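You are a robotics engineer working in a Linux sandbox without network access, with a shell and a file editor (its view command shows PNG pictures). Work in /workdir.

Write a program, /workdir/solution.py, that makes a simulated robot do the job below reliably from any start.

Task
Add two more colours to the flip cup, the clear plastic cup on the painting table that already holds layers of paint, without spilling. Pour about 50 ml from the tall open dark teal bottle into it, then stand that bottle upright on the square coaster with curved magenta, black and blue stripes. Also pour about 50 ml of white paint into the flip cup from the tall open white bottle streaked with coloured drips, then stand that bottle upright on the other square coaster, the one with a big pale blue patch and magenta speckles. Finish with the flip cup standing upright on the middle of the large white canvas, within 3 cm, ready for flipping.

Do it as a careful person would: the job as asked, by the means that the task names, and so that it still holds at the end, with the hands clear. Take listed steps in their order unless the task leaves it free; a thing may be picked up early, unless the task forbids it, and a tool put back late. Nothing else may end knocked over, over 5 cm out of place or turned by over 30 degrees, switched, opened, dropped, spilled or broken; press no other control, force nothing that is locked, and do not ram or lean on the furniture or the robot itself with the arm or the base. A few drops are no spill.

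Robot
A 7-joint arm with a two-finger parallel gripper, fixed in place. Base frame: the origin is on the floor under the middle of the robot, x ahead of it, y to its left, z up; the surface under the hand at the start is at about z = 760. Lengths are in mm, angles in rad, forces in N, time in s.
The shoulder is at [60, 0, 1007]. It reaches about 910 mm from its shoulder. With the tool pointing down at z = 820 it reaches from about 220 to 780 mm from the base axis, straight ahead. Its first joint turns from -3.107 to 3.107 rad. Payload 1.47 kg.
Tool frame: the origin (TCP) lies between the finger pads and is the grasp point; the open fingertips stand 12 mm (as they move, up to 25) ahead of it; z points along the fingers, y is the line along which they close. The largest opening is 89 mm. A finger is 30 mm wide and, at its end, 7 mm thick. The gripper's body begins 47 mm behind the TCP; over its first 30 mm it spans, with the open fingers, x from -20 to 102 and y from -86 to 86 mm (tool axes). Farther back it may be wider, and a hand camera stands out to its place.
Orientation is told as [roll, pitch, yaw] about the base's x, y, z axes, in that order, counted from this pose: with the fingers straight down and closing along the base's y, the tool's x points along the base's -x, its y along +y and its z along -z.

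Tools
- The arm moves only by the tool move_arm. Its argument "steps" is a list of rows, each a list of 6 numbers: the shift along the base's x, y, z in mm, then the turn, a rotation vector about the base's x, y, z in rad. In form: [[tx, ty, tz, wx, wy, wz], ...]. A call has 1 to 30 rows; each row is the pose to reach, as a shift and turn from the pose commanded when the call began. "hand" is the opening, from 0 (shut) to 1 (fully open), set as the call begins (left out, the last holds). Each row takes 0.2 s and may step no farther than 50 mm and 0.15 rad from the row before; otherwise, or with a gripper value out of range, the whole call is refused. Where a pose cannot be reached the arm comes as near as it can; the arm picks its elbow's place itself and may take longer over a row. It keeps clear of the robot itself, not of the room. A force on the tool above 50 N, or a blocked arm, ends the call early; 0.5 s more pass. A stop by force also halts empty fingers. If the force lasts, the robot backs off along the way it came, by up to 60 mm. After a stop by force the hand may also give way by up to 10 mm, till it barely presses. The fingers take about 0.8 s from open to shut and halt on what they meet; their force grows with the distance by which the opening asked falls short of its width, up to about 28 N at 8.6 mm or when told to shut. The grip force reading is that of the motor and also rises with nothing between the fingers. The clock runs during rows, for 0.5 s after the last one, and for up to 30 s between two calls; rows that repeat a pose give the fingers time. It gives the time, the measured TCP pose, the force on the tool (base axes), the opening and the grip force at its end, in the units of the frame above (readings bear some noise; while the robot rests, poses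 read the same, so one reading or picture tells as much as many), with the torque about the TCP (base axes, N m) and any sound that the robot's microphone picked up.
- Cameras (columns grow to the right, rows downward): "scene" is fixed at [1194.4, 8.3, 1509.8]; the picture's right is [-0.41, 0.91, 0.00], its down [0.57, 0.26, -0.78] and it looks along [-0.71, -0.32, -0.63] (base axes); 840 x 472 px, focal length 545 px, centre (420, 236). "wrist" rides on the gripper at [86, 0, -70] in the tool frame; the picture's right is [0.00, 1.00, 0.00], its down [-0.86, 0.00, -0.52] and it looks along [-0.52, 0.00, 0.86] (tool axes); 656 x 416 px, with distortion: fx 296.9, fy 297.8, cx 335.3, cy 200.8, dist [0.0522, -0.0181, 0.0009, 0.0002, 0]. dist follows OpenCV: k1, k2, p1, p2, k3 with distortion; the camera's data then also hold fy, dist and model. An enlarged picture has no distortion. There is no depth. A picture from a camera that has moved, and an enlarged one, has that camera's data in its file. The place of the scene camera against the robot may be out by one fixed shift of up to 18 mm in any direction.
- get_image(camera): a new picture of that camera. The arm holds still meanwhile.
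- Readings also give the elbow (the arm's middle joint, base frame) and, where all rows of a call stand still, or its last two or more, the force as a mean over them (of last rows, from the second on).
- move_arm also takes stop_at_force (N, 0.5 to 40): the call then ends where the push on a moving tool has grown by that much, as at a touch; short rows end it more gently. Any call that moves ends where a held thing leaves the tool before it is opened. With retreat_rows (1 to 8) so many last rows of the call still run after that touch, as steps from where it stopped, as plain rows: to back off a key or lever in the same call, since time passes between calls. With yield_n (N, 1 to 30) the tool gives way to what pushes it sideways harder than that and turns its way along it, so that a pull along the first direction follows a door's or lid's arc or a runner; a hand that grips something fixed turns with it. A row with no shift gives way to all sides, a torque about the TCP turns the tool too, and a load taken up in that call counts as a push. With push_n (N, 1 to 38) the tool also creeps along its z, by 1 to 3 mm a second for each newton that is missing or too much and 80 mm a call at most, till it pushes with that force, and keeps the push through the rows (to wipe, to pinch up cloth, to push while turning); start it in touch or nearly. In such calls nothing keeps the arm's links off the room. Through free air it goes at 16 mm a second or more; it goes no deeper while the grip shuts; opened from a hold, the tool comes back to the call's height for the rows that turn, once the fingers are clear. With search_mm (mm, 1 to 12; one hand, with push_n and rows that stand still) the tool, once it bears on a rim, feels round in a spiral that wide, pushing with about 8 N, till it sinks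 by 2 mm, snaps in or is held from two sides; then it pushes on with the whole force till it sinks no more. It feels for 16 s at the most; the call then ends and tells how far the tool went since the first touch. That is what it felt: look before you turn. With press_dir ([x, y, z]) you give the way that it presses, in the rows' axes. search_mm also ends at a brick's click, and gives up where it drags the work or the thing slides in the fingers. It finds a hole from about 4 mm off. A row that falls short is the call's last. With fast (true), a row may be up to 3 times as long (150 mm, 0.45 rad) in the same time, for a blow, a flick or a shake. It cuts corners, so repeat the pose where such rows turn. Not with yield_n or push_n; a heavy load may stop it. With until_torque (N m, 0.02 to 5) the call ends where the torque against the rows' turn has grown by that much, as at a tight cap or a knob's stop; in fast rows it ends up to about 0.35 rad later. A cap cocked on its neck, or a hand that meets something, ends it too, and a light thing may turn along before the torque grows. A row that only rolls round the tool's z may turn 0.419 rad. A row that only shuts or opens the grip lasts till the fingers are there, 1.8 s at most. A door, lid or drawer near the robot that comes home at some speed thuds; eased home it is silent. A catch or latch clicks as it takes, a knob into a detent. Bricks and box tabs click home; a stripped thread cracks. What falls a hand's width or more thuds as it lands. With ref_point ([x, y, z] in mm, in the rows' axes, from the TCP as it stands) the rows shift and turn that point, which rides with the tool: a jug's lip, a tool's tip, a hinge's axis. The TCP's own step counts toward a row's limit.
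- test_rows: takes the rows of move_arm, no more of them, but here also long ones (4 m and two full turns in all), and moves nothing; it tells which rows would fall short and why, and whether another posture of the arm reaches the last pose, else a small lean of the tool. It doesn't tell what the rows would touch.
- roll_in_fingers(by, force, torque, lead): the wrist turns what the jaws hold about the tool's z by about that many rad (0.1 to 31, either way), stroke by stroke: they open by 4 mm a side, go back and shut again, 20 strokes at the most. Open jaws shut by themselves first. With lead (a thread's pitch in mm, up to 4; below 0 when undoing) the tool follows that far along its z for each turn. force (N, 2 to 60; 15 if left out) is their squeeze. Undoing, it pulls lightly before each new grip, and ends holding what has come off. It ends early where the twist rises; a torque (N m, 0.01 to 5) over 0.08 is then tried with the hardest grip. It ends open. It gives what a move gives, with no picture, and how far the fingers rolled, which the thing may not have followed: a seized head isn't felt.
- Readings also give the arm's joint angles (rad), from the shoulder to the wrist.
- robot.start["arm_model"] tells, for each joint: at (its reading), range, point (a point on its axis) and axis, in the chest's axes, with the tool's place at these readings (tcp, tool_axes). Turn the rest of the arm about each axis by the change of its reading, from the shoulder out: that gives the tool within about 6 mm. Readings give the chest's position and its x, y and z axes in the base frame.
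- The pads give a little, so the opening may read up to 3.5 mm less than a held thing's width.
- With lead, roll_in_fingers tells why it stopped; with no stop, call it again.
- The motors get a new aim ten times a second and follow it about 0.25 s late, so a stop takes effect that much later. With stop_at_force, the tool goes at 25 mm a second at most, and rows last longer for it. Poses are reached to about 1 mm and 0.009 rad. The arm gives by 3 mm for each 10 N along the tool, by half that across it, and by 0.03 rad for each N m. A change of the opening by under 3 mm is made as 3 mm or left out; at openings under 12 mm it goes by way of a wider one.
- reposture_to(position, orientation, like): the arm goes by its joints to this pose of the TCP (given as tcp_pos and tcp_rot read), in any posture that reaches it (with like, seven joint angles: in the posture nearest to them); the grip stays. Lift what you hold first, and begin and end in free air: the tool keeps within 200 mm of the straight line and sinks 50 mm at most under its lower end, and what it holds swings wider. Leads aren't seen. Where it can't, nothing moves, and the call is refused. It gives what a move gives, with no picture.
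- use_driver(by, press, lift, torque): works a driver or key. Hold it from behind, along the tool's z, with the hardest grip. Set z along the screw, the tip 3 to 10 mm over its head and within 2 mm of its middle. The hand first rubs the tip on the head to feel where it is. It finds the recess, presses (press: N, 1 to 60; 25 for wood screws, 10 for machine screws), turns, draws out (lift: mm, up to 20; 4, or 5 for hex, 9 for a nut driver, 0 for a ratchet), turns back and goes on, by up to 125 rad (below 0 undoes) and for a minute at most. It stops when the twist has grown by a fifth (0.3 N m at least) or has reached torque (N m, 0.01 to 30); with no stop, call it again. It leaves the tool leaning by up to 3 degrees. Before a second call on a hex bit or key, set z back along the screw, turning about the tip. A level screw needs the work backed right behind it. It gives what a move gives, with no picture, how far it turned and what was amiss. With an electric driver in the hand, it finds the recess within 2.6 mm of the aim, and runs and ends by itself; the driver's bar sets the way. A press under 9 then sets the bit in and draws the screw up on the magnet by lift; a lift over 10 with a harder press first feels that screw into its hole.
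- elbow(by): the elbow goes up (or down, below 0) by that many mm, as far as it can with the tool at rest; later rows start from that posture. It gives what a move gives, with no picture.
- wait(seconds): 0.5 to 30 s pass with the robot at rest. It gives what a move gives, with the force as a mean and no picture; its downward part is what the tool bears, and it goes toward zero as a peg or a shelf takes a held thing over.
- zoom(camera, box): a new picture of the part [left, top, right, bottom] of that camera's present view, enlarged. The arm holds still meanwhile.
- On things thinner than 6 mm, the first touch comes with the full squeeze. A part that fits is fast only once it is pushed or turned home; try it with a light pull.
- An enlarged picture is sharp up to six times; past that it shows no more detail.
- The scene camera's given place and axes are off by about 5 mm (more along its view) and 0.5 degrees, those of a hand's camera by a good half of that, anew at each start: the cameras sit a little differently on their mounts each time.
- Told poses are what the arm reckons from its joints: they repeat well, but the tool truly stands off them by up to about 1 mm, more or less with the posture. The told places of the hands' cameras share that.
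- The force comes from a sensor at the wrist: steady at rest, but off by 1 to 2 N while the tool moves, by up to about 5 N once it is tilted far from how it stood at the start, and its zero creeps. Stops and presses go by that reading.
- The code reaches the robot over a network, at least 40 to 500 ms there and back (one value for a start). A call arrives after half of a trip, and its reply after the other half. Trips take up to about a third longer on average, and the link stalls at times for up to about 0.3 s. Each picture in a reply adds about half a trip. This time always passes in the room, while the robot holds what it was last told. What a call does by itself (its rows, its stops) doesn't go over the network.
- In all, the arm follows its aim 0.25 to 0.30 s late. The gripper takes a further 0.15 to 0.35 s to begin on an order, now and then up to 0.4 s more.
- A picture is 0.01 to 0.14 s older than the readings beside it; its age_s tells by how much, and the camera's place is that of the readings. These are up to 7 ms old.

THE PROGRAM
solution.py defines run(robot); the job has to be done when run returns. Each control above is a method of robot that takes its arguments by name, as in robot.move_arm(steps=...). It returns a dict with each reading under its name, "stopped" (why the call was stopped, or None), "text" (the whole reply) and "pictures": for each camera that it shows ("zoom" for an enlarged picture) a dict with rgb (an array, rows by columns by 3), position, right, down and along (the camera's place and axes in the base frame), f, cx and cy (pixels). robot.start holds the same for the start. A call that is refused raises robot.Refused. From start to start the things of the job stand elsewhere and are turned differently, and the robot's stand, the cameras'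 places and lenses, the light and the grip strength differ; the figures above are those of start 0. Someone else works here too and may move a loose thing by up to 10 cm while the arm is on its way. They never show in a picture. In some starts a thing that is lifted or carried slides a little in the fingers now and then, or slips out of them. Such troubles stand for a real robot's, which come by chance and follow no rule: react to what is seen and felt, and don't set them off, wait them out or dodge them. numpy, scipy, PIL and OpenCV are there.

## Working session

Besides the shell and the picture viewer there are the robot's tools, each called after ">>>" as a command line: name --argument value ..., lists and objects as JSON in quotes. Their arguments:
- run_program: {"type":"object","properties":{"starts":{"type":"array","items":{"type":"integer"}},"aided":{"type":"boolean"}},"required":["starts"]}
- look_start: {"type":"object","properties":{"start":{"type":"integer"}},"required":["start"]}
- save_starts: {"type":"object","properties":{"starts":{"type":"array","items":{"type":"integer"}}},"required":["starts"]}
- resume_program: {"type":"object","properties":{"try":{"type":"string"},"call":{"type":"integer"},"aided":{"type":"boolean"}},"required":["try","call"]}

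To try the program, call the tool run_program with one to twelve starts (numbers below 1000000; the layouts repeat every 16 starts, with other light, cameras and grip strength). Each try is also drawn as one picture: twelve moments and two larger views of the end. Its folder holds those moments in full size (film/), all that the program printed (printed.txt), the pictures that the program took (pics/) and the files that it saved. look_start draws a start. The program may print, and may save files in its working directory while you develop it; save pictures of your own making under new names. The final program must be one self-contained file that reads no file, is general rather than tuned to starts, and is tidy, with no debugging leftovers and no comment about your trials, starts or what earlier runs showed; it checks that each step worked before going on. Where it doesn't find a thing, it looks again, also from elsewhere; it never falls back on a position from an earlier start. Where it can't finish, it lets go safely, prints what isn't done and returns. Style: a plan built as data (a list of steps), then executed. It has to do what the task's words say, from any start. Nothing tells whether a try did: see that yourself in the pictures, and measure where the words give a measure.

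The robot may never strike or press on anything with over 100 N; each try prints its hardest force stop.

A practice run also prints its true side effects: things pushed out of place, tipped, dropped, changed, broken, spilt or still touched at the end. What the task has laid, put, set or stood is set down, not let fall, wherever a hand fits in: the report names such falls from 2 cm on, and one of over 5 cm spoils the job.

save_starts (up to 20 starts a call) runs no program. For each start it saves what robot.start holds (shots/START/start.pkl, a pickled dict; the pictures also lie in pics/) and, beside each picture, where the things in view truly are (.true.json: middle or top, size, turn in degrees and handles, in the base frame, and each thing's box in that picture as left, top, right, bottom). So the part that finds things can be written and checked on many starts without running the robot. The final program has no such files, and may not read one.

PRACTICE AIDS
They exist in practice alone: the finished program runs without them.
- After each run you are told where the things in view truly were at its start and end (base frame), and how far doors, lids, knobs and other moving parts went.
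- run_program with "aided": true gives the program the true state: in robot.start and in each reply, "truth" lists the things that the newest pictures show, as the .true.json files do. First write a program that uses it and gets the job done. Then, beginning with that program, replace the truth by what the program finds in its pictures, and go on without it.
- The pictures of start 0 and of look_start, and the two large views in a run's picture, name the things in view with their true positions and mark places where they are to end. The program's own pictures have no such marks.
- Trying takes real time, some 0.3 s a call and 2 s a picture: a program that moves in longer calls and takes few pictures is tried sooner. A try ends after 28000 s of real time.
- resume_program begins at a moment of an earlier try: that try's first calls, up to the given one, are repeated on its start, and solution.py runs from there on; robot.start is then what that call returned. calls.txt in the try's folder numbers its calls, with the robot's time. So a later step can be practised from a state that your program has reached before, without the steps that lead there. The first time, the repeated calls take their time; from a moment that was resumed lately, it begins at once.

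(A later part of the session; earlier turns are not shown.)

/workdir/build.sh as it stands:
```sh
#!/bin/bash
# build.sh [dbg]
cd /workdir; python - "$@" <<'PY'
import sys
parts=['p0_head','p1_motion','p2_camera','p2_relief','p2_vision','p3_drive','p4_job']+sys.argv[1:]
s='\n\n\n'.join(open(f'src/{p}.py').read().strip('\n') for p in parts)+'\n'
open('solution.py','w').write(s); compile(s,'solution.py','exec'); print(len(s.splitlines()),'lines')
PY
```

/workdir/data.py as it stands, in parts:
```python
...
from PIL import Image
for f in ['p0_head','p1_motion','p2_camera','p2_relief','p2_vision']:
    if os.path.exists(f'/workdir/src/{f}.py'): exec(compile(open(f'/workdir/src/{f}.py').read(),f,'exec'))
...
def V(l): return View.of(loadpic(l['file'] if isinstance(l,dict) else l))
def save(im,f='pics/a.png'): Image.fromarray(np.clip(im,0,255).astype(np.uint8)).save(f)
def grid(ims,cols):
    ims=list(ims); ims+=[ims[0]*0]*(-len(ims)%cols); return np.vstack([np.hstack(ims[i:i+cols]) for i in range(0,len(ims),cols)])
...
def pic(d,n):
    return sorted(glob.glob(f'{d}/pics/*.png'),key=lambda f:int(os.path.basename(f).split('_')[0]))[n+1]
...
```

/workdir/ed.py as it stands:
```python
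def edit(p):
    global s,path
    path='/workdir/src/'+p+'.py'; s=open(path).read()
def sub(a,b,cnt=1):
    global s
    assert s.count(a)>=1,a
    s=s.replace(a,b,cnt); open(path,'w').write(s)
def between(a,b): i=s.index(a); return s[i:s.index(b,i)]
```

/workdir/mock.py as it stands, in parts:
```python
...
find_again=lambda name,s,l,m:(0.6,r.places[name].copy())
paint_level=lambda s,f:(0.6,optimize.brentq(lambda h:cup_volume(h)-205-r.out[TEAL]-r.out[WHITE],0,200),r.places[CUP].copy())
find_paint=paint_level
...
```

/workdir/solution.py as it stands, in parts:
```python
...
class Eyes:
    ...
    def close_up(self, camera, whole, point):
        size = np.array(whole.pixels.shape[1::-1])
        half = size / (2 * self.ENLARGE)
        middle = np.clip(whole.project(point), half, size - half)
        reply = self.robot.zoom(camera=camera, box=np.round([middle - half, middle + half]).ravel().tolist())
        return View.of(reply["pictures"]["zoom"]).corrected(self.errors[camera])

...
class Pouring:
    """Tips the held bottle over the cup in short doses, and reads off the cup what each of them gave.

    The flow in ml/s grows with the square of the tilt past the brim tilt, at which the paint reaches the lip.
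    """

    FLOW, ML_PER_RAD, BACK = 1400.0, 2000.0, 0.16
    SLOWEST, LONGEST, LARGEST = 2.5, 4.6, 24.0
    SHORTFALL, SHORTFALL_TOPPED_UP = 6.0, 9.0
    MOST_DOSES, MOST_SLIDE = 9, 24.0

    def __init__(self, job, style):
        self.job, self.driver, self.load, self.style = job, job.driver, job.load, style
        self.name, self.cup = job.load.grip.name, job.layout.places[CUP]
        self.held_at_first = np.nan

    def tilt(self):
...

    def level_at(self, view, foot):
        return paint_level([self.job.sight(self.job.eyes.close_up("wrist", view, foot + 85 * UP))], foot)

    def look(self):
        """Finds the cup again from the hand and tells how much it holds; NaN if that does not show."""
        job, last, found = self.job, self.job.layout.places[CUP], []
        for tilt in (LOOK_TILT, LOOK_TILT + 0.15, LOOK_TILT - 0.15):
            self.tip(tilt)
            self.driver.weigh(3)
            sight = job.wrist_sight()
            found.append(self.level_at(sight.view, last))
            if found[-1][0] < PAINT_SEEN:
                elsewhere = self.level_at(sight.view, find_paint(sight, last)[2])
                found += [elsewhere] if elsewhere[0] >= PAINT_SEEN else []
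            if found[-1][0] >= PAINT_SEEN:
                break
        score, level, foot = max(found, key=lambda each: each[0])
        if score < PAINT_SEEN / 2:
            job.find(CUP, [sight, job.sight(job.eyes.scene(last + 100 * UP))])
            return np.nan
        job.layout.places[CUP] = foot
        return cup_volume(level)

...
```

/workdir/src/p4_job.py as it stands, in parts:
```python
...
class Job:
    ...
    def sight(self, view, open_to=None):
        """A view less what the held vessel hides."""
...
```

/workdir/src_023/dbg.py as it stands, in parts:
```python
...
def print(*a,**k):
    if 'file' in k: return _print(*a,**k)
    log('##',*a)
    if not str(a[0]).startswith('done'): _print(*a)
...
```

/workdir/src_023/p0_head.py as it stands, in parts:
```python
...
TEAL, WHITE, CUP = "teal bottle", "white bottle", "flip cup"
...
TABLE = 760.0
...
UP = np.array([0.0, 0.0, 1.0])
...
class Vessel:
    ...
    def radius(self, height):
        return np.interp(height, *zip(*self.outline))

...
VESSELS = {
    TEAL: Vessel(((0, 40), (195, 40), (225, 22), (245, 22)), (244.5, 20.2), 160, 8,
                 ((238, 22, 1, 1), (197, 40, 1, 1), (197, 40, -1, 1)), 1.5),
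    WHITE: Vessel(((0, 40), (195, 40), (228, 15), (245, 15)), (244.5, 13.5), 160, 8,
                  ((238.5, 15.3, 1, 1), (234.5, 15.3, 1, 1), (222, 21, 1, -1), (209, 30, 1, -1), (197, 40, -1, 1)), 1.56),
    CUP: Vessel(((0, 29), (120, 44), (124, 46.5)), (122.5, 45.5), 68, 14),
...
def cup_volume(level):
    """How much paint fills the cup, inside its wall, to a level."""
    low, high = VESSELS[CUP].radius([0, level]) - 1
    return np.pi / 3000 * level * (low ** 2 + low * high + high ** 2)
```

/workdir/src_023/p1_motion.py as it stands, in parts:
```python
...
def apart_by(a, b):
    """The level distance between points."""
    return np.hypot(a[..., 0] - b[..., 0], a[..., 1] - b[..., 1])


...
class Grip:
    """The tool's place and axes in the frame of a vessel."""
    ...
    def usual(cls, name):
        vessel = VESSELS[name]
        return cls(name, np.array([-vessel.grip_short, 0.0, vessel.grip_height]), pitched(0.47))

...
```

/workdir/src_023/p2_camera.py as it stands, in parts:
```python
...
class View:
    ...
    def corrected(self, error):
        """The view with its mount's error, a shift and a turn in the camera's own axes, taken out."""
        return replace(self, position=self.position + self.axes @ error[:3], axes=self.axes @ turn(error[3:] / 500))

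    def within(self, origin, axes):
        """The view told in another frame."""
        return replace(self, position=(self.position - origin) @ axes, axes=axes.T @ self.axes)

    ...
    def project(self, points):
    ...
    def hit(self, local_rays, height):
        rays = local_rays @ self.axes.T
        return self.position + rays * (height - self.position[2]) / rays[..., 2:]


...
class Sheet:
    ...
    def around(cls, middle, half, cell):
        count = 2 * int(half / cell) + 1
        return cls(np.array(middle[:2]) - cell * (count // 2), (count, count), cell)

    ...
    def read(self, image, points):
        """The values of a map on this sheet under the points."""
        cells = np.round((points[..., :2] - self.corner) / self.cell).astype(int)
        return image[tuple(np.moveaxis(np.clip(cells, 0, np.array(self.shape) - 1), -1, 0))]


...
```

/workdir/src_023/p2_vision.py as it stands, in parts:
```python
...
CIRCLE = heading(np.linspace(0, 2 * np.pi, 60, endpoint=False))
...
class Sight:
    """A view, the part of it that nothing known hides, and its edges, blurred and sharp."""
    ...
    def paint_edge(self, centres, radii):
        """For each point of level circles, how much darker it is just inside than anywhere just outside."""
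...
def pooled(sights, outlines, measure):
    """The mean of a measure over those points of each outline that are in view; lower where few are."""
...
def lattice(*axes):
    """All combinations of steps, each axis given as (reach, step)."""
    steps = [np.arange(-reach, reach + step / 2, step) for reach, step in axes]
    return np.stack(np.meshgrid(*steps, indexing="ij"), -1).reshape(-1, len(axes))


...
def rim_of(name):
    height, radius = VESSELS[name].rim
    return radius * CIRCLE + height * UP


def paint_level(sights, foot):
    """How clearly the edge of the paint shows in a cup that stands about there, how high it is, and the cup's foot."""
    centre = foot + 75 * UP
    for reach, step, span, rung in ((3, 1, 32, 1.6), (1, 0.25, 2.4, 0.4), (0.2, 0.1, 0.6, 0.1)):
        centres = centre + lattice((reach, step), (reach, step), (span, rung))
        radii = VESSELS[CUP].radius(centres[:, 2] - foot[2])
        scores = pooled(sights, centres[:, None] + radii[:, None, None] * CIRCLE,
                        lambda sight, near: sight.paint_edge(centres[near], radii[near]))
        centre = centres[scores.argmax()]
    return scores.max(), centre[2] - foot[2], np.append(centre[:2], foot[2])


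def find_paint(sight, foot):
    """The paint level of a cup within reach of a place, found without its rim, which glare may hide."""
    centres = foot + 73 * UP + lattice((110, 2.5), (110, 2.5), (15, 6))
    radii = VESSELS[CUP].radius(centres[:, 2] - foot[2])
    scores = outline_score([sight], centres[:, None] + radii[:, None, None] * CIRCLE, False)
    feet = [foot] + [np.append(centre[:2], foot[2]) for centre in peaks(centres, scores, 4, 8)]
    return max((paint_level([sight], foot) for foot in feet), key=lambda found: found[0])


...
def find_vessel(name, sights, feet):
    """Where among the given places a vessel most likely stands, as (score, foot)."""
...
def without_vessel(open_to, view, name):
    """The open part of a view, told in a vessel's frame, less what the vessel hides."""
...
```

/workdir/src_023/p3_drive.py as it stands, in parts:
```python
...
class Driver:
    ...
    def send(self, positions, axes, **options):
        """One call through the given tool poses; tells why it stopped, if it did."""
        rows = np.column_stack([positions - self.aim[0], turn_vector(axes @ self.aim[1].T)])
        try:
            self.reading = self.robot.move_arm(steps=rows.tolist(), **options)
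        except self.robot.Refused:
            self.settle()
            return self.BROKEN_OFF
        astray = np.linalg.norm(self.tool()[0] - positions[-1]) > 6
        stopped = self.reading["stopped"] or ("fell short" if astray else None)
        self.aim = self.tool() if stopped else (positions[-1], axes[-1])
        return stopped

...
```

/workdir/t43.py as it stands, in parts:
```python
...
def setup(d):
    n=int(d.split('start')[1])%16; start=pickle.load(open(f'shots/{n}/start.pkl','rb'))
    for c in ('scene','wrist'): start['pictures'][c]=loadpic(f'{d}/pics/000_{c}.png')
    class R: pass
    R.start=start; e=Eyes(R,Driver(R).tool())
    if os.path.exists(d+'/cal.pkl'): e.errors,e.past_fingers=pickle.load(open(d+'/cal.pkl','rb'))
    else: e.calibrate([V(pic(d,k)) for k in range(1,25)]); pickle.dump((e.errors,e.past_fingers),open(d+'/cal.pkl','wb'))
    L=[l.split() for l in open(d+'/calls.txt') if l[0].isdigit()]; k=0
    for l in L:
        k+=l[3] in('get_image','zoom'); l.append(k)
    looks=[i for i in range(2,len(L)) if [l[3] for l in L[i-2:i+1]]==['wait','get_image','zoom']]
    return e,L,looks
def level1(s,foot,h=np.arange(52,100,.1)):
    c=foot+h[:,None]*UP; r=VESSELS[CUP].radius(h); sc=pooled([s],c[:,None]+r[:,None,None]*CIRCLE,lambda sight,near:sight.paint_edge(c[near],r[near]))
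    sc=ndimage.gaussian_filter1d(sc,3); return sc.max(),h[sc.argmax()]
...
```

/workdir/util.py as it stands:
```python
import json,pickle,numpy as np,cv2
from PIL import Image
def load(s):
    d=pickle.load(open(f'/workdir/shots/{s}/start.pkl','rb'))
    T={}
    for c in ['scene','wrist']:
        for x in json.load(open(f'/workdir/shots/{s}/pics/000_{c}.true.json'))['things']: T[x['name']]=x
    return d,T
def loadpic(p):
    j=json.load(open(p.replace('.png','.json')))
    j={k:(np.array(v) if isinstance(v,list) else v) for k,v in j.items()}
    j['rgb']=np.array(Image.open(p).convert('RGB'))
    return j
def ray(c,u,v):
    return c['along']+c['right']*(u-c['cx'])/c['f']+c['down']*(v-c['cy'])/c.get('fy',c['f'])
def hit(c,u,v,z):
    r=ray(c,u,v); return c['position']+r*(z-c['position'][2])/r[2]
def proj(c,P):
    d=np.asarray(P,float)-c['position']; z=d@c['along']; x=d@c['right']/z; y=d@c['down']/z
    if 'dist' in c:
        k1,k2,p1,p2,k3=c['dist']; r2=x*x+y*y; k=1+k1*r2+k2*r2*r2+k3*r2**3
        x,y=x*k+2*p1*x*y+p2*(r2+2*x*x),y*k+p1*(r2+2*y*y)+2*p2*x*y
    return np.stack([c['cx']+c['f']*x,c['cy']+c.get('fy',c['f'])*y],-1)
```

View /workdir/pics/f9.png

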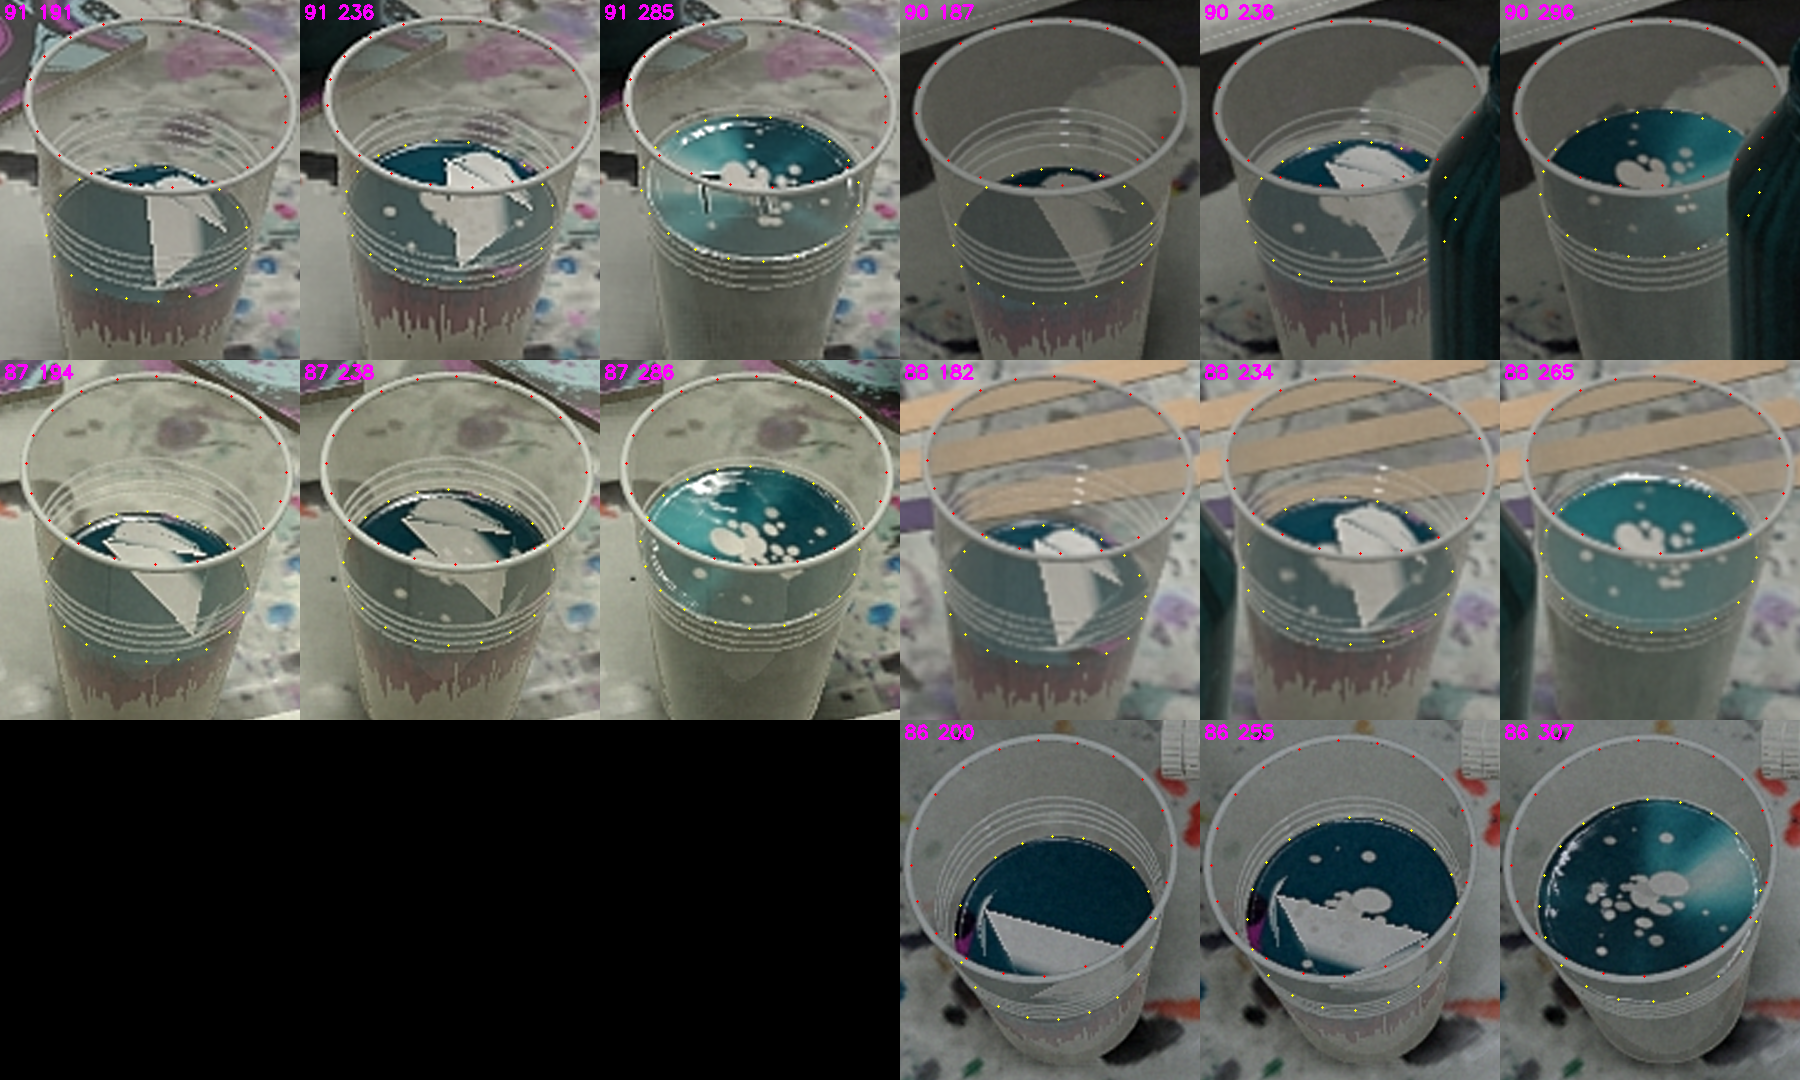

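```bash
cd /workdir; cat > t45.py <<'EOF'
exec(open('t43.py').read().split("if __name__")[0])
for st in sys.argv[1:]:
    d=f'runs/023_start{st}'; e,L,looks=setup(d); foot=pickle.load(open(d+'/foot.pkl','rb')); m=e.mount.corrected(e.errors['wrist']); name=None; lastt=-99; rec=[]
    for i in looks:
        t=float(L[i][1]); new=t-lastt>50; lastt=t; k=L[i][-1]
        if new: name=WHITE if name else TEAL
        w,v=(V(pic(d,j)).corrected(e.errors['wrist']) for j in (k-1,k))
        ax=w.axes@m.axes.T; pos=w.position-ax@m.position; g=Grip.usual(name); fr=ax@g.axes.T
        S=lambda v,o: Sight(v,without_vessel(o,v.within(pos-fr@g.offset,fr),name))
        s=S(v,np.ones(v.pixels.shape[:2],np.float32))
        if new and name==TEAL:
            if st in('84','89'): foot=np.append((pos-fr@g.offset+fr@(0,0,245))[:2],TABLE); foot=max((find_paint(S(w,e.past_fingers),f) for f in (foot,np.append(v.hit(UP,TABLE+85)[:2],TABLE))),key=lambda r:r[0])[2]
            for _ in range(3): foot=paint_level([s],foot)[2]
        sc,lv,foot=paint_level([s],foot)
        if new: f0=foot; print(f'\n{st} {name[:5]}',end=' ')
        s1,h=level1(s,f0); rs,rf=find_vessel(CUP,[s],around(f0,3,1.5)); s2,h2=level1(s,rf)
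        print('%.0f/%.0f/%.0f(%.2f %.2f r%.1f d%.1f c%.1f)'%(cup_volume(lv),cup_volume(h),cup_volume(h2),sc,s1,rs,apart_by(foot,f0),0 if new else np.linalg.norm(v.position-p0)),end=' ',flush=True)
        if new: p0=v.position
        rec.append((name,k,s.view,s.open_to.astype(np.uint8),foot,lv,h,f0))
    pickle.dump(rec,open(d+'/looks.pkl','wb'))
EOF
(timeout 280 python t45.py 84 85 86 87 88 > /tmp/a1.txt 2>&1 &); timeout 280 python t45.py 91 89 90 92 97; sleep 2; cat /tmp/a1.txt; echo
```

```text
91 teal  189/189/165(0.51 0.49 r0.5 d0.0 c0.0) 210/189/164(0.51 0.48 r0.5 d2.2 c1.8) 197/190/175(0.56 0.52 r0.5 d0.9 c14.4) 198/197/176(0.52 0.48 r0.5 d0.4 c13.5) 248/234/213(0.49 0.46 r0.5 d1.6 c12.8) 
91 white 248/249/236(0.57 0.56 r0.4 d0.0 c0.0) 267/258/266(0.55 0.29 r0.4 d1.0 c0.9) 297/295/289(0.52 0.37 r0.4 d0.7 c1.2) 
89 teal  199/200/160(0.67 0.66 r0.3 d0.0 c0.0) 205/209/205(0.67 0.63 r0.4 d0.3 c1.3) 226/228/279(0.62 0.60 r0.4 d0.3 c1.7) 243/243/240(0.64 0.51 r0.5 d0.7 c1.2) 253/251/260(0.64 0.63 r0.5 d0.4 c2.2) 
89 white 249/250/250(0.58 0.58 r0.4 d0.0 c0.0) 253/250/241(0.53 0.50 r0.4 d0.3 c0.9) 267/267/248(0.54 0.50 r0.4 d0.2 c0.4) 298/295/287(0.45 0.43 r0.4 d0.2 c1.6) 
90 teal  202/201/196(0.73 0.73 r0.7 d0.0 c0.0) 207/206/202(0.73 0.72 r0.6 d0.0 c0.7) 224/223/218(0.73 0.70 r0.6 d0.2 c1.7) 242/241/237(0.74 0.74 r0.6 d0.2 c2.0) 246/251/248(0.72 0.63 r0.6 d0.6 c1.0) 
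90 white 253/252/245(0.74 0.73 r0.7 d0.0 c0.0) 255/251/251(0.75 0.60 r0.6 d0.5 c1.3) 274/271/270(0.64 0.51 r0.6 d0.4 c0.8) 289/288/285(0.69 0.44 r0.6 d1.0 c1.3) 308/310/306(0.66 0.53 r0.7 d0.6 c0.6) 
92 teal  202/202/202(0.76 0.75 r0.7 d0.0 c0.0) 200/201/202(0.75 0.74 r0.7 d0.1 c2.0) 223/225/223(0.75 0.75 r0.7 d0.2 c2.1) 242/239/239(0.76 0.74 r0.7 d0.3 c1.3) 248/247/246(0.76 0.75 r0.7 d0.0 c1.3) 255/254/251(0.76 0.75 r0.7 d0.2 c5.4) 
92 white 257/257/245(0.71 0.71 r0.4 d0.0 c0.0) 257/258/255(0.61 0.58 r0.4 d0.3 c3.4) 278/279/269(0.64 0.50 r0.4 d0.5 c3.5) 301/302/293(0.59 0.49 r0.4 d0.6 c4.2) 300/301/297(0.60 0.52 r0.4 d0.5 c2.1) 
97 teal  203/202/196(0.63 0.62 r0.4 d0.0 c0.0) 203/200/196(0.63 0.61 r0.5 d0.3 c4.4) 225/225/219(0.66 0.53 r0.4 d0.6 c4.5) 246/246/240(0.66 0.55 r0.5 d0.7 c4.8) 251/252/247(0.65 0.58 r0.5 d0.2 c4.3) 
97 white 251/251/250(0.74 0.73 r0.5 d0.0 c0.0) 252/247/250(0.77 0.54 r0.5 d0.5 c2.9) 253/251/252(0.75 0.65 r0.6 d0.6 c3.0) 265/262/261(0.60 0.55 r0.5 d1.0 c6.8) 292/290/289(0.63 0.48 r0.5 d0.5 c4.4) 304/301/298(0.57 0.49 r0.5 d0.4 c3.4) 
84 teal  194/194/168(0.71 0.68 r0.5 d0.0 c0.0) 198/202/183(0.68 0.65 r0.6 d0.4 c1.0) 230/222/203(0.71 0.68 r0.5 d0.9 c1.0) 235/235/218(0.74 0.62 r0.6 d0.2 c1.3) 
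84 white 241/240/243(0.71 0.69 r0.5 d0.0 c0.0) 237/241/216(0.73 0.72 r0.5 d0.4 c1.4) 261/238/240(0.63 0.53 r0.6 d2.1 c0.4) 258/254/256(0.69 0.64 r0.5 d0.5 c0.5) 278/278/279(0.60 0.58 r0.5 d0.5 c0.9) 302/287/289(0.66 0.62 r0.5 d1.2 c0.6) 
85 teal  203/204/203(0.75 0.74 r0.5 d0.0 c0.0) 217/216/214(0.75 0.58 r0.5 d0.4 c1.2) 240/239/238(0.75 0.66 r0.5 d0.3 c1.6) 
85 white 240/240/235(0.76 0.74 r0.4 d0.0 c0.0) 242/241/235(0.77 0.76 r0.4 d0.1 c1.5) 248/243/241(0.73 0.56 r0.5 d0.5 c1.0) 267/272/261(0.68 0.37 r0.4 d0.6 c0.7) 278/273/275(0.68 0.37 r0.4 d0.6 c1.4) 296/295/291(0.52 0.47 r0.5 d0.7 c0.8) 
86 teal  204/204/201(0.76 0.76 r0.6 d0.0 c0.0) 210/210/208(0.77 0.76 r0.6 d0.1 c2.7) 228/227/216(0.75 0.64 r0.5 d0.3 c2.2) 245/249/244(0.70 0.68 r0.6 d0.7 c2.3) 258/259/252(0.71 0.70 r0.5 d0.1 c2.3) 
86 white 257/257/254(0.68 0.68 r0.5 d0.0 c0.0) 267/262/264(0.64 0.49 r0.5 d0.5 c1.4) 285/284/287(0.56 0.54 r0.5 d0.2 c1.6) 298/299/297(0.56 0.53 r0.5 d0.3 c1.7) 311/309/308(0.61 0.54 r0.5 d0.7 c6.2) 
87 teal  202/202/203(0.72 0.71 r0.6 d0.0 c0.0) 216/218/218(0.73 0.63 r0.6 d0.3 c1.2) 237/240/240(0.69 0.67 r0.7 d0.3 c3.7) 245/247/247(0.70 0.62 r0.6 d0.3 c3.1) 
87 white 248/247/243(0.72 0.72 r0.5 d0.0 c0.0) 246/247/247(0.69 0.65 r0.5 d0.5 c0.4) 272/271/269(0.70 0.67 r0.5 d0.2 c3.4) 291/292/290(0.55 0.50 r0.5 d0.5 c9.0) 
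88 teal  198/199/199(0.60 0.58 r0.6 d0.0 c0.0) 200/202/201(0.62 0.61 r0.6 d0.2 c3.2) 218/218/219(0.60 0.59 r0.6 d0.2 c3.3) 233/244/243(0.62 0.60 r0.6 d0.9 c3.2) 
88 white 240/240/216(0.69 0.68 r0.5 d0.0 c0.0) 241/239/243(0.69 0.67 r0.6 d0.2 c0.7) 243/259/227(0.58 0.48 r0.6 d2.3 c2.2) 291/286/288(0.56 0.41 r0.7 d0.7 c4.7) 
```

```bash
cd /workdir; cat > /tmp/e4.py <<'EOF'
exec(open('/workdir/ed.py').read())
edit('p2_vision')
sub(between("def paint_level(sights, foot):","def find_paint"),
'''def paint_level(sights, foot, known=False):
    """How clearly the edge of the paint shows in a cup that stands about there, how high it is, and the cup's foot.

    A higher level looks much like a nearer cup, so the fit is held close to a foot that is known already.
    """
    centre, rough = foot + 75 * UP, (0.5, 0.5, 32, 0.4) if known else (3, 1, 32, 1.6)
    for reach, step, span, rung in (rough, (1, 0.25, 2.4, 0.4), (0.2, 0.1, 0.6, 0.1)):
        centres = centre + lattice((reach, step), (reach, step), (span, rung))
        radii = VESSELS[CUP].radius(centres[:, 2] - foot[2])
        scores = pooled(sights, centres[:, None] + radii[:, None, None] * CIRCLE,
                        lambda sight, near: sight.paint_edge(centres[near], radii[near]))
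        best = (scores - known * STIFF * apart_by(centres, foot) ** 2).argmax()
        centre = centres[best]
    return scores[best], centre[2] - foot[2], foot if known else np.append(centre[:2], foot[2])


''')
EOF
python /tmp/e4.py; cat > t46.py <<'EOF'
import sys
exec(open('data.py').read())
SC={'91':(44,54),'90':(49,59),'92':(54,48),'97':(49,56),'85':(35,57),'86':(53,53),'87':(44,49),'88':(45,37),'84':(0,0),'89':(0,0)}
for st in sys.argv[1:]:
    rec=pickle.load(open(f'runs/023_start{st}/looks.pkl','rb'))
    for n,name in enumerate((TEAL,WHITE)):
        R=[r for r in rec if r[0]==name]; S=[Sight(r[2],r[3].astype(np.float32)) for r in R]; out=[]
        for STIFF in (0.12,0.4):
            v=[paint_level([s],R[0][7],True) for s in S]; out.append(' '.join('%3.0f'%(cup_volume(x[1])-cup_volume(R[0][5])) for x in v[1:]).ljust(20)+'m%.2f'%min(x[0] for x in v))
        STIFF=0.25; alt=[]
        for sh in ((1.3,.4,0),(-.6,1.4,0),(-1.5,-1.2,0),(.5,-.5,0)):
            _,l0,f=paint_level([S[0]],R[0][7]+sh); alt.append('%.0f'%(cup_volume(paint_level([S[-1]],f,True)[1])-cup_volume(l0)))
        print(st,name[:5],' | '.join(out),'| other anchors',*alt,'| scene',SC[st][n],flush=True)
EOF
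(timeout 280 python t46.py 84 85 86 87 88 > /tmp/a1.txt 2>&1 &); timeout 280 python t46.py 91 89 90 92 97; sleep 2; cat /tmp/a1.txt
```

```text
91 teal   -1  -1   8  43     m0.48 |  -0  -0   8  44     m0.48 | other anchors 45 44 43 44 | scene 44
91 white  20  47             m0.50 |  21  47             m0.49 | other anchors 47 47 48 47 | scene 54
89 teal    8  28  47  50     m0.62 |   8  28  45  50     m0.61 | other anchors 50 50 49 50 | scene 0
89 white   3  19  49         m0.45 |   3  19  47         m0.44 | other anchors 48 49 49 49 | scene 0
90 teal    5  23  39  44     m0.71 |   4  22  39  48     m0.68 | other anchors 49 48 48 48 | scene 49
90 white   2  21  40  56     m0.64 |   1  20  40  58     m0.62 | other anchors 56 57 57 57 | scene 59
92 teal    0  23  39  45  53 m0.75 |  -0  23  36  45  52 m0.74 | other anchors 52 52 52 53 | scene 54
92 white   1  24  45  44     m0.58 |   2  24  47  44     m0.56 | other anchors 44 44 43 44 | scene 48
97 teal   -0  19  44  47     m0.63 |  -1  18  44  47     m0.62 | other anchors 47 47 48 47 | scene 49
97 white   0   3  11  40  53 m0.57 |  -0   1  11  41  51 m0.56 | other anchors 52 51 52 51 | scene 56
84 teal    7  28  40         m0.65 |   7  28  40         m0.65 | other anchors 41 39 42 41 | scene 0
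84 white   2  -1  15  37  48 m0.58 |   1  -1  14  37  47 m0.59 | other anchors 48 46 48 47 | scene 0
85 teal   13  36             m0.74 |  14  36             m0.73 | other anchors 36 36 36 36 | scene 35
85 white   2   9  28  41  55 m0.52 |   2   5  28  41  55 m0.51 | other anchors 52 55 54 55 | scene 57
86 teal    6  24  46  54     m0.69 |   6  24  46  54     m0.69 | other anchors 54 55 55 54 | scene 53
86 white   9  29  40  49     m0.56 |   9  27  40  51     m0.55 | other anchors 50 53 50 51 | scene 53
87 teal   16  36  45         m0.69 |  16  37  45         m0.69 | other anchors 44 45 45 45 | scene 44
87 white  -3  23  44         m0.55 |  -2  23  45         m0.53 | other anchors 46 45 45 45 | scene 49
88 teal    4  20  45         m0.60 |   4  20  46         m0.60 | other anchors 46 45 45 46 | scene 45
88 white  -0  23  50         m0.55 |  -1  21  49         m0.51 | other anchors 49 49 48 48 | scene 37
```

```bash
cd /workdir; cat > t47.py <<'EOF'
exec(open('t43.py').read().split("if __name__")[0]); STIFF=0.3
TR={'84':(649,501),'85':(595,501),'86':(598,500),'87':(597,502),'88':(454,-599),'89':(597,506),'90':(547,499),'91':(597,501),'92':(597,503),'97':(646,501)}
ims=[]
for st in TR:
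    d=f'runs/023_start{st}'; e,L,looks=setup(d); g=[i for i in range(len(L)-1) if [l[3] for l in L[i-3:i+3]]==['move_arm']*3+['get_image','move_arm','get_image'] and L[i+3][3]=='zoom'][-1]
    v=V(pic(d,L[g][-1])).corrected(e.errors['wrist']); s=Sight(v,e.past_fingers); rs,foot=find_vessel(CUP,[s],around(np.array([*TR[st],839.]),4,1)); sc,h=level1(s,foot)
    u=v.project(foot+90*UP); k=290/np.ptp(v.project(foot+rim_of(CUP))[:,0]); M=np.array([[k,0,170-k*u[0]],[0,k,200-k*u[1]]]); im=cv2.warpAffine(v.pixels,M,(340,380),flags=cv2.INTER_CUBIC)
    for c,col in ((foot+rim_of(CUP),(255,0,0)),(foot+h*UP+VESSELS[CUP].radius(h)*CIRCLE,(255,255,0))):
        for p in (v.project(c)@M[:,:2].T+M[:,2])[::3]: cv2.circle(im,tuple(p.round().astype(int)),1,col,-1)
    cv2.putText(im,'%s %.0f'%(st,cup_volume(h)),(4,18),0,.6,(255,0,255),2); ims.append(im)
save(grid(ims,5),'pics/f10.png')
EOF
python t47.py
```

```text
(no output)
```

View /workdir/pics/f10.png

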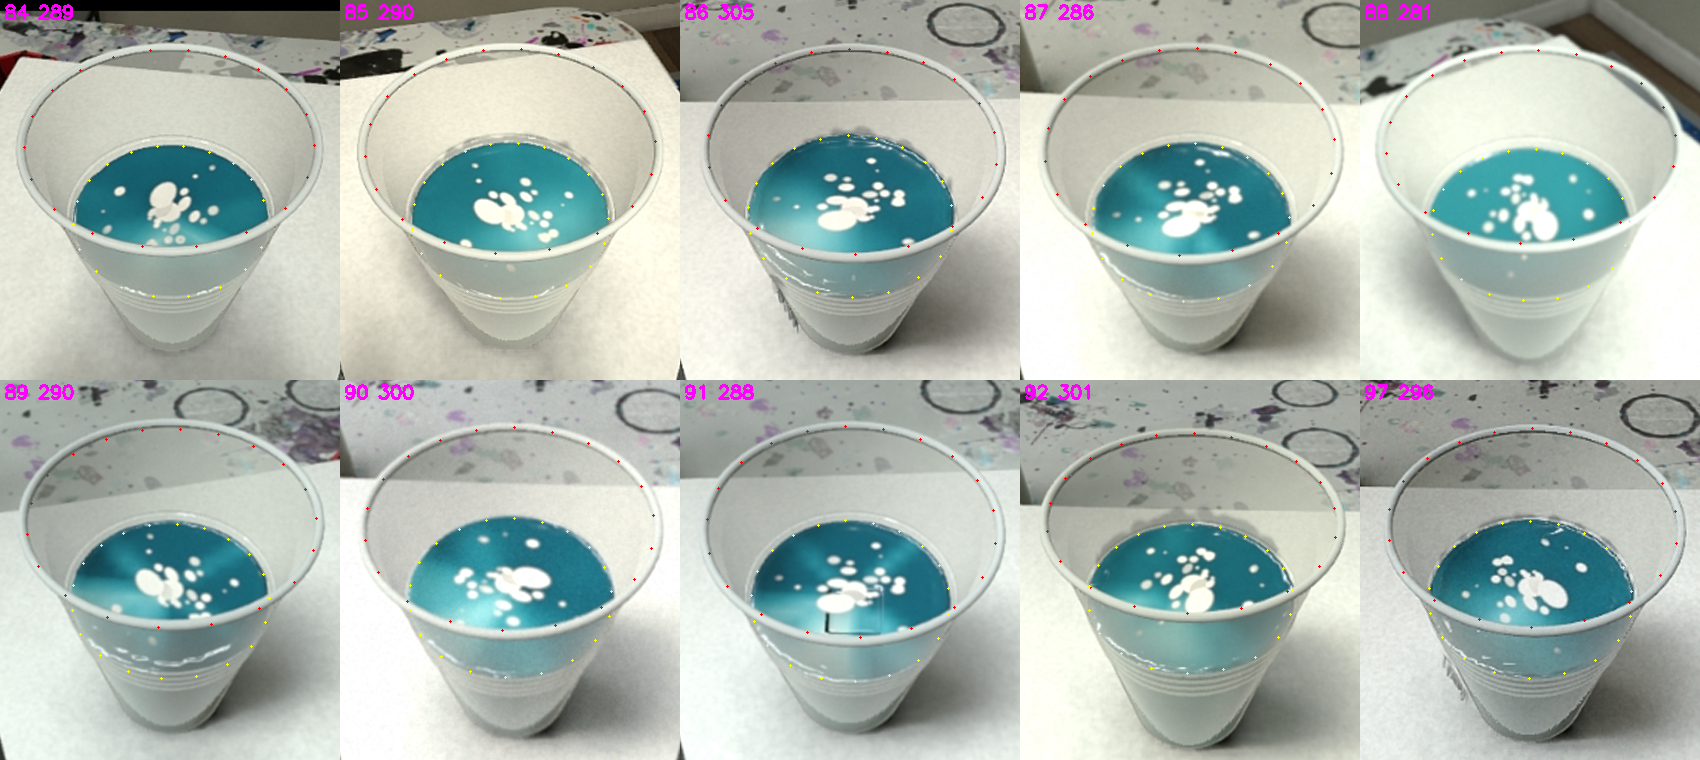

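```bash
cd /workdir; cat > /tmp/e5.py <<'EOF'
exec(open('/workdir/ed.py').read())
edit('p2_vision')
sub("known * STIFF *","known * 0.3 *")
edit('p4_job')
sub('''    def level_at(self, view, foot):
        return paint_level([self.job.sight(self.job.eyes.close_up("wrist", view, foot + 85 * UP))], foot)
''','''    def level_at(self, view, foot, known=False):
        return paint_level([self.job.sight(self.job.eyes.close_up("wrist", view, foot + 85 * UP))], foot, known)
''')
sub("found.append(self.level_at(sight.view, last))","found.append(self.level_at(sight.view, last, not np.isnan(self.held_at_first)))")
sub("SHORTFALL, SHORTFALL_TOPPED_UP = 6.0, 9.0","SHORTFALL, SHORTFALL_TOPPED_UP = 6.0, 7.5")
path='/workdir/mock.py'; s=open(path).read(); sub("paint_level=lambda s,f:","paint_level=lambda s,f,k=False:")
EOF
python /tmp/e5.py; ./build.sh dbg; (python t46.py 85 91 > /tmp/a1.txt 2>&1 &) ; timeout 400 python mock.py runs/013_start50 "Coaster.follow=lambda s,x:None;Canvas.follow=lambda s,x:None;Hold.measure=lambda s,v:s.grip" 2>&1 | tail -4 | cut -c1-150; grep -c "## done" /tmp/mock/log.txt; cat /tmp/a1.txt; ./build.sh; awk 'length>122' solution.py | wc -l; diff solution_023.py solution.py
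```

```text
1898 lines
the flip cup has gained 50 ml from the teal bottle
the flip cup has gained 50 ml from the white bottle
poured {'teal ': 50, 'white': 50} clock 432.4999999999934
{'teal bottle': np.float64(50.099870423825344), 'white bottle': np.float64(49.96905466091087), 'flip cup': 0} {'teal bottle': array([ 83.62, 529.26, 7
13
85 teal   14  36             m0.73 |  14  36             m0.73 | other anchors 36 36 36 36 | scene 35
85 white   2   5  28  41  55 m0.52 |   2   5  28  41  55 m0.52 | other anchors 52 55 54 55 | scene 57
91 teal   -0   0   8  44     m0.48 |  -0   0   8  44     m0.48 | other anchors 45 43 45 44 | scene 44
91 white  21  47             m0.49 |  21  47             m0.49 | other anchors 47 47 46 47 | scene 54
1826 lines
0
875,878c875,881
< def paint_level(sights, foot):
<     """How clearly the edge of the paint shows in a cup that stands about there, how high it is, and the cup's foot."""
<     centre = foot + 75 * UP
<     for reach, step, span, rung in ((3, 1, 32, 1.6), (1, 0.25, 2.4, 0.4), (0.2, 0.1, 0.6, 0.1)):
---
> def paint_level(sights, foot, known=False):
>     """How clearly the edge of the paint shows in a cup that stands about there, how high it is, and the cup's foot.
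> 
>     A higher level looks much like a nearer cup, so the fit is held close to a foot that is known already.
>     """
>     centre, rough = foot + 75 * UP, (0.5, 0.5, 32, 0.4) if known else (3, 1, 32, 1.6)
>     for reach, step, span, rung in (rough, (1, 0.25, 2.4, 0.4), (0.2, 0.1, 0.6, 0.1)):
883,884c886,888
<         centre = centres[scores.argmax()]
<     return scores.max(), centre[2] - foot[2], np.append(centre[:2], foot[2])
---
>         best = (scores - known * 0.3 * apart_by(centres, foot) ** 2).argmax()
>         centre = centres[best]
>     return scores[best], centre[2] - foot[2], foot if known else np.append(centre[:2], foot[2])
1683c1687
<     SHORTFALL, SHORTFALL_TOPPED_UP = 6.0, 9.0
---
>     SHORTFALL, SHORTFALL_TOPPED_UP = 6.0, 7.5
1706,1707c1710,1711
<     def level_at(self, view, foot):
<         return paint_level([self.job.sight(self.job.eyes.close_up("wrist", view, foot + 85 * UP))], foot)
---
>     def level_at(self, view, foot, known=False):
>         return paint_level([self.job.sight(self.job.eyes.close_up("wrist", view, foot + 85 * UP))], foot, known)
1716c1720
<             found.append(self.level_at(sight.view, last))
---
>             found.append(self.level_at(sight.view, last, not np.isnan(self.held_at_first)))
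```

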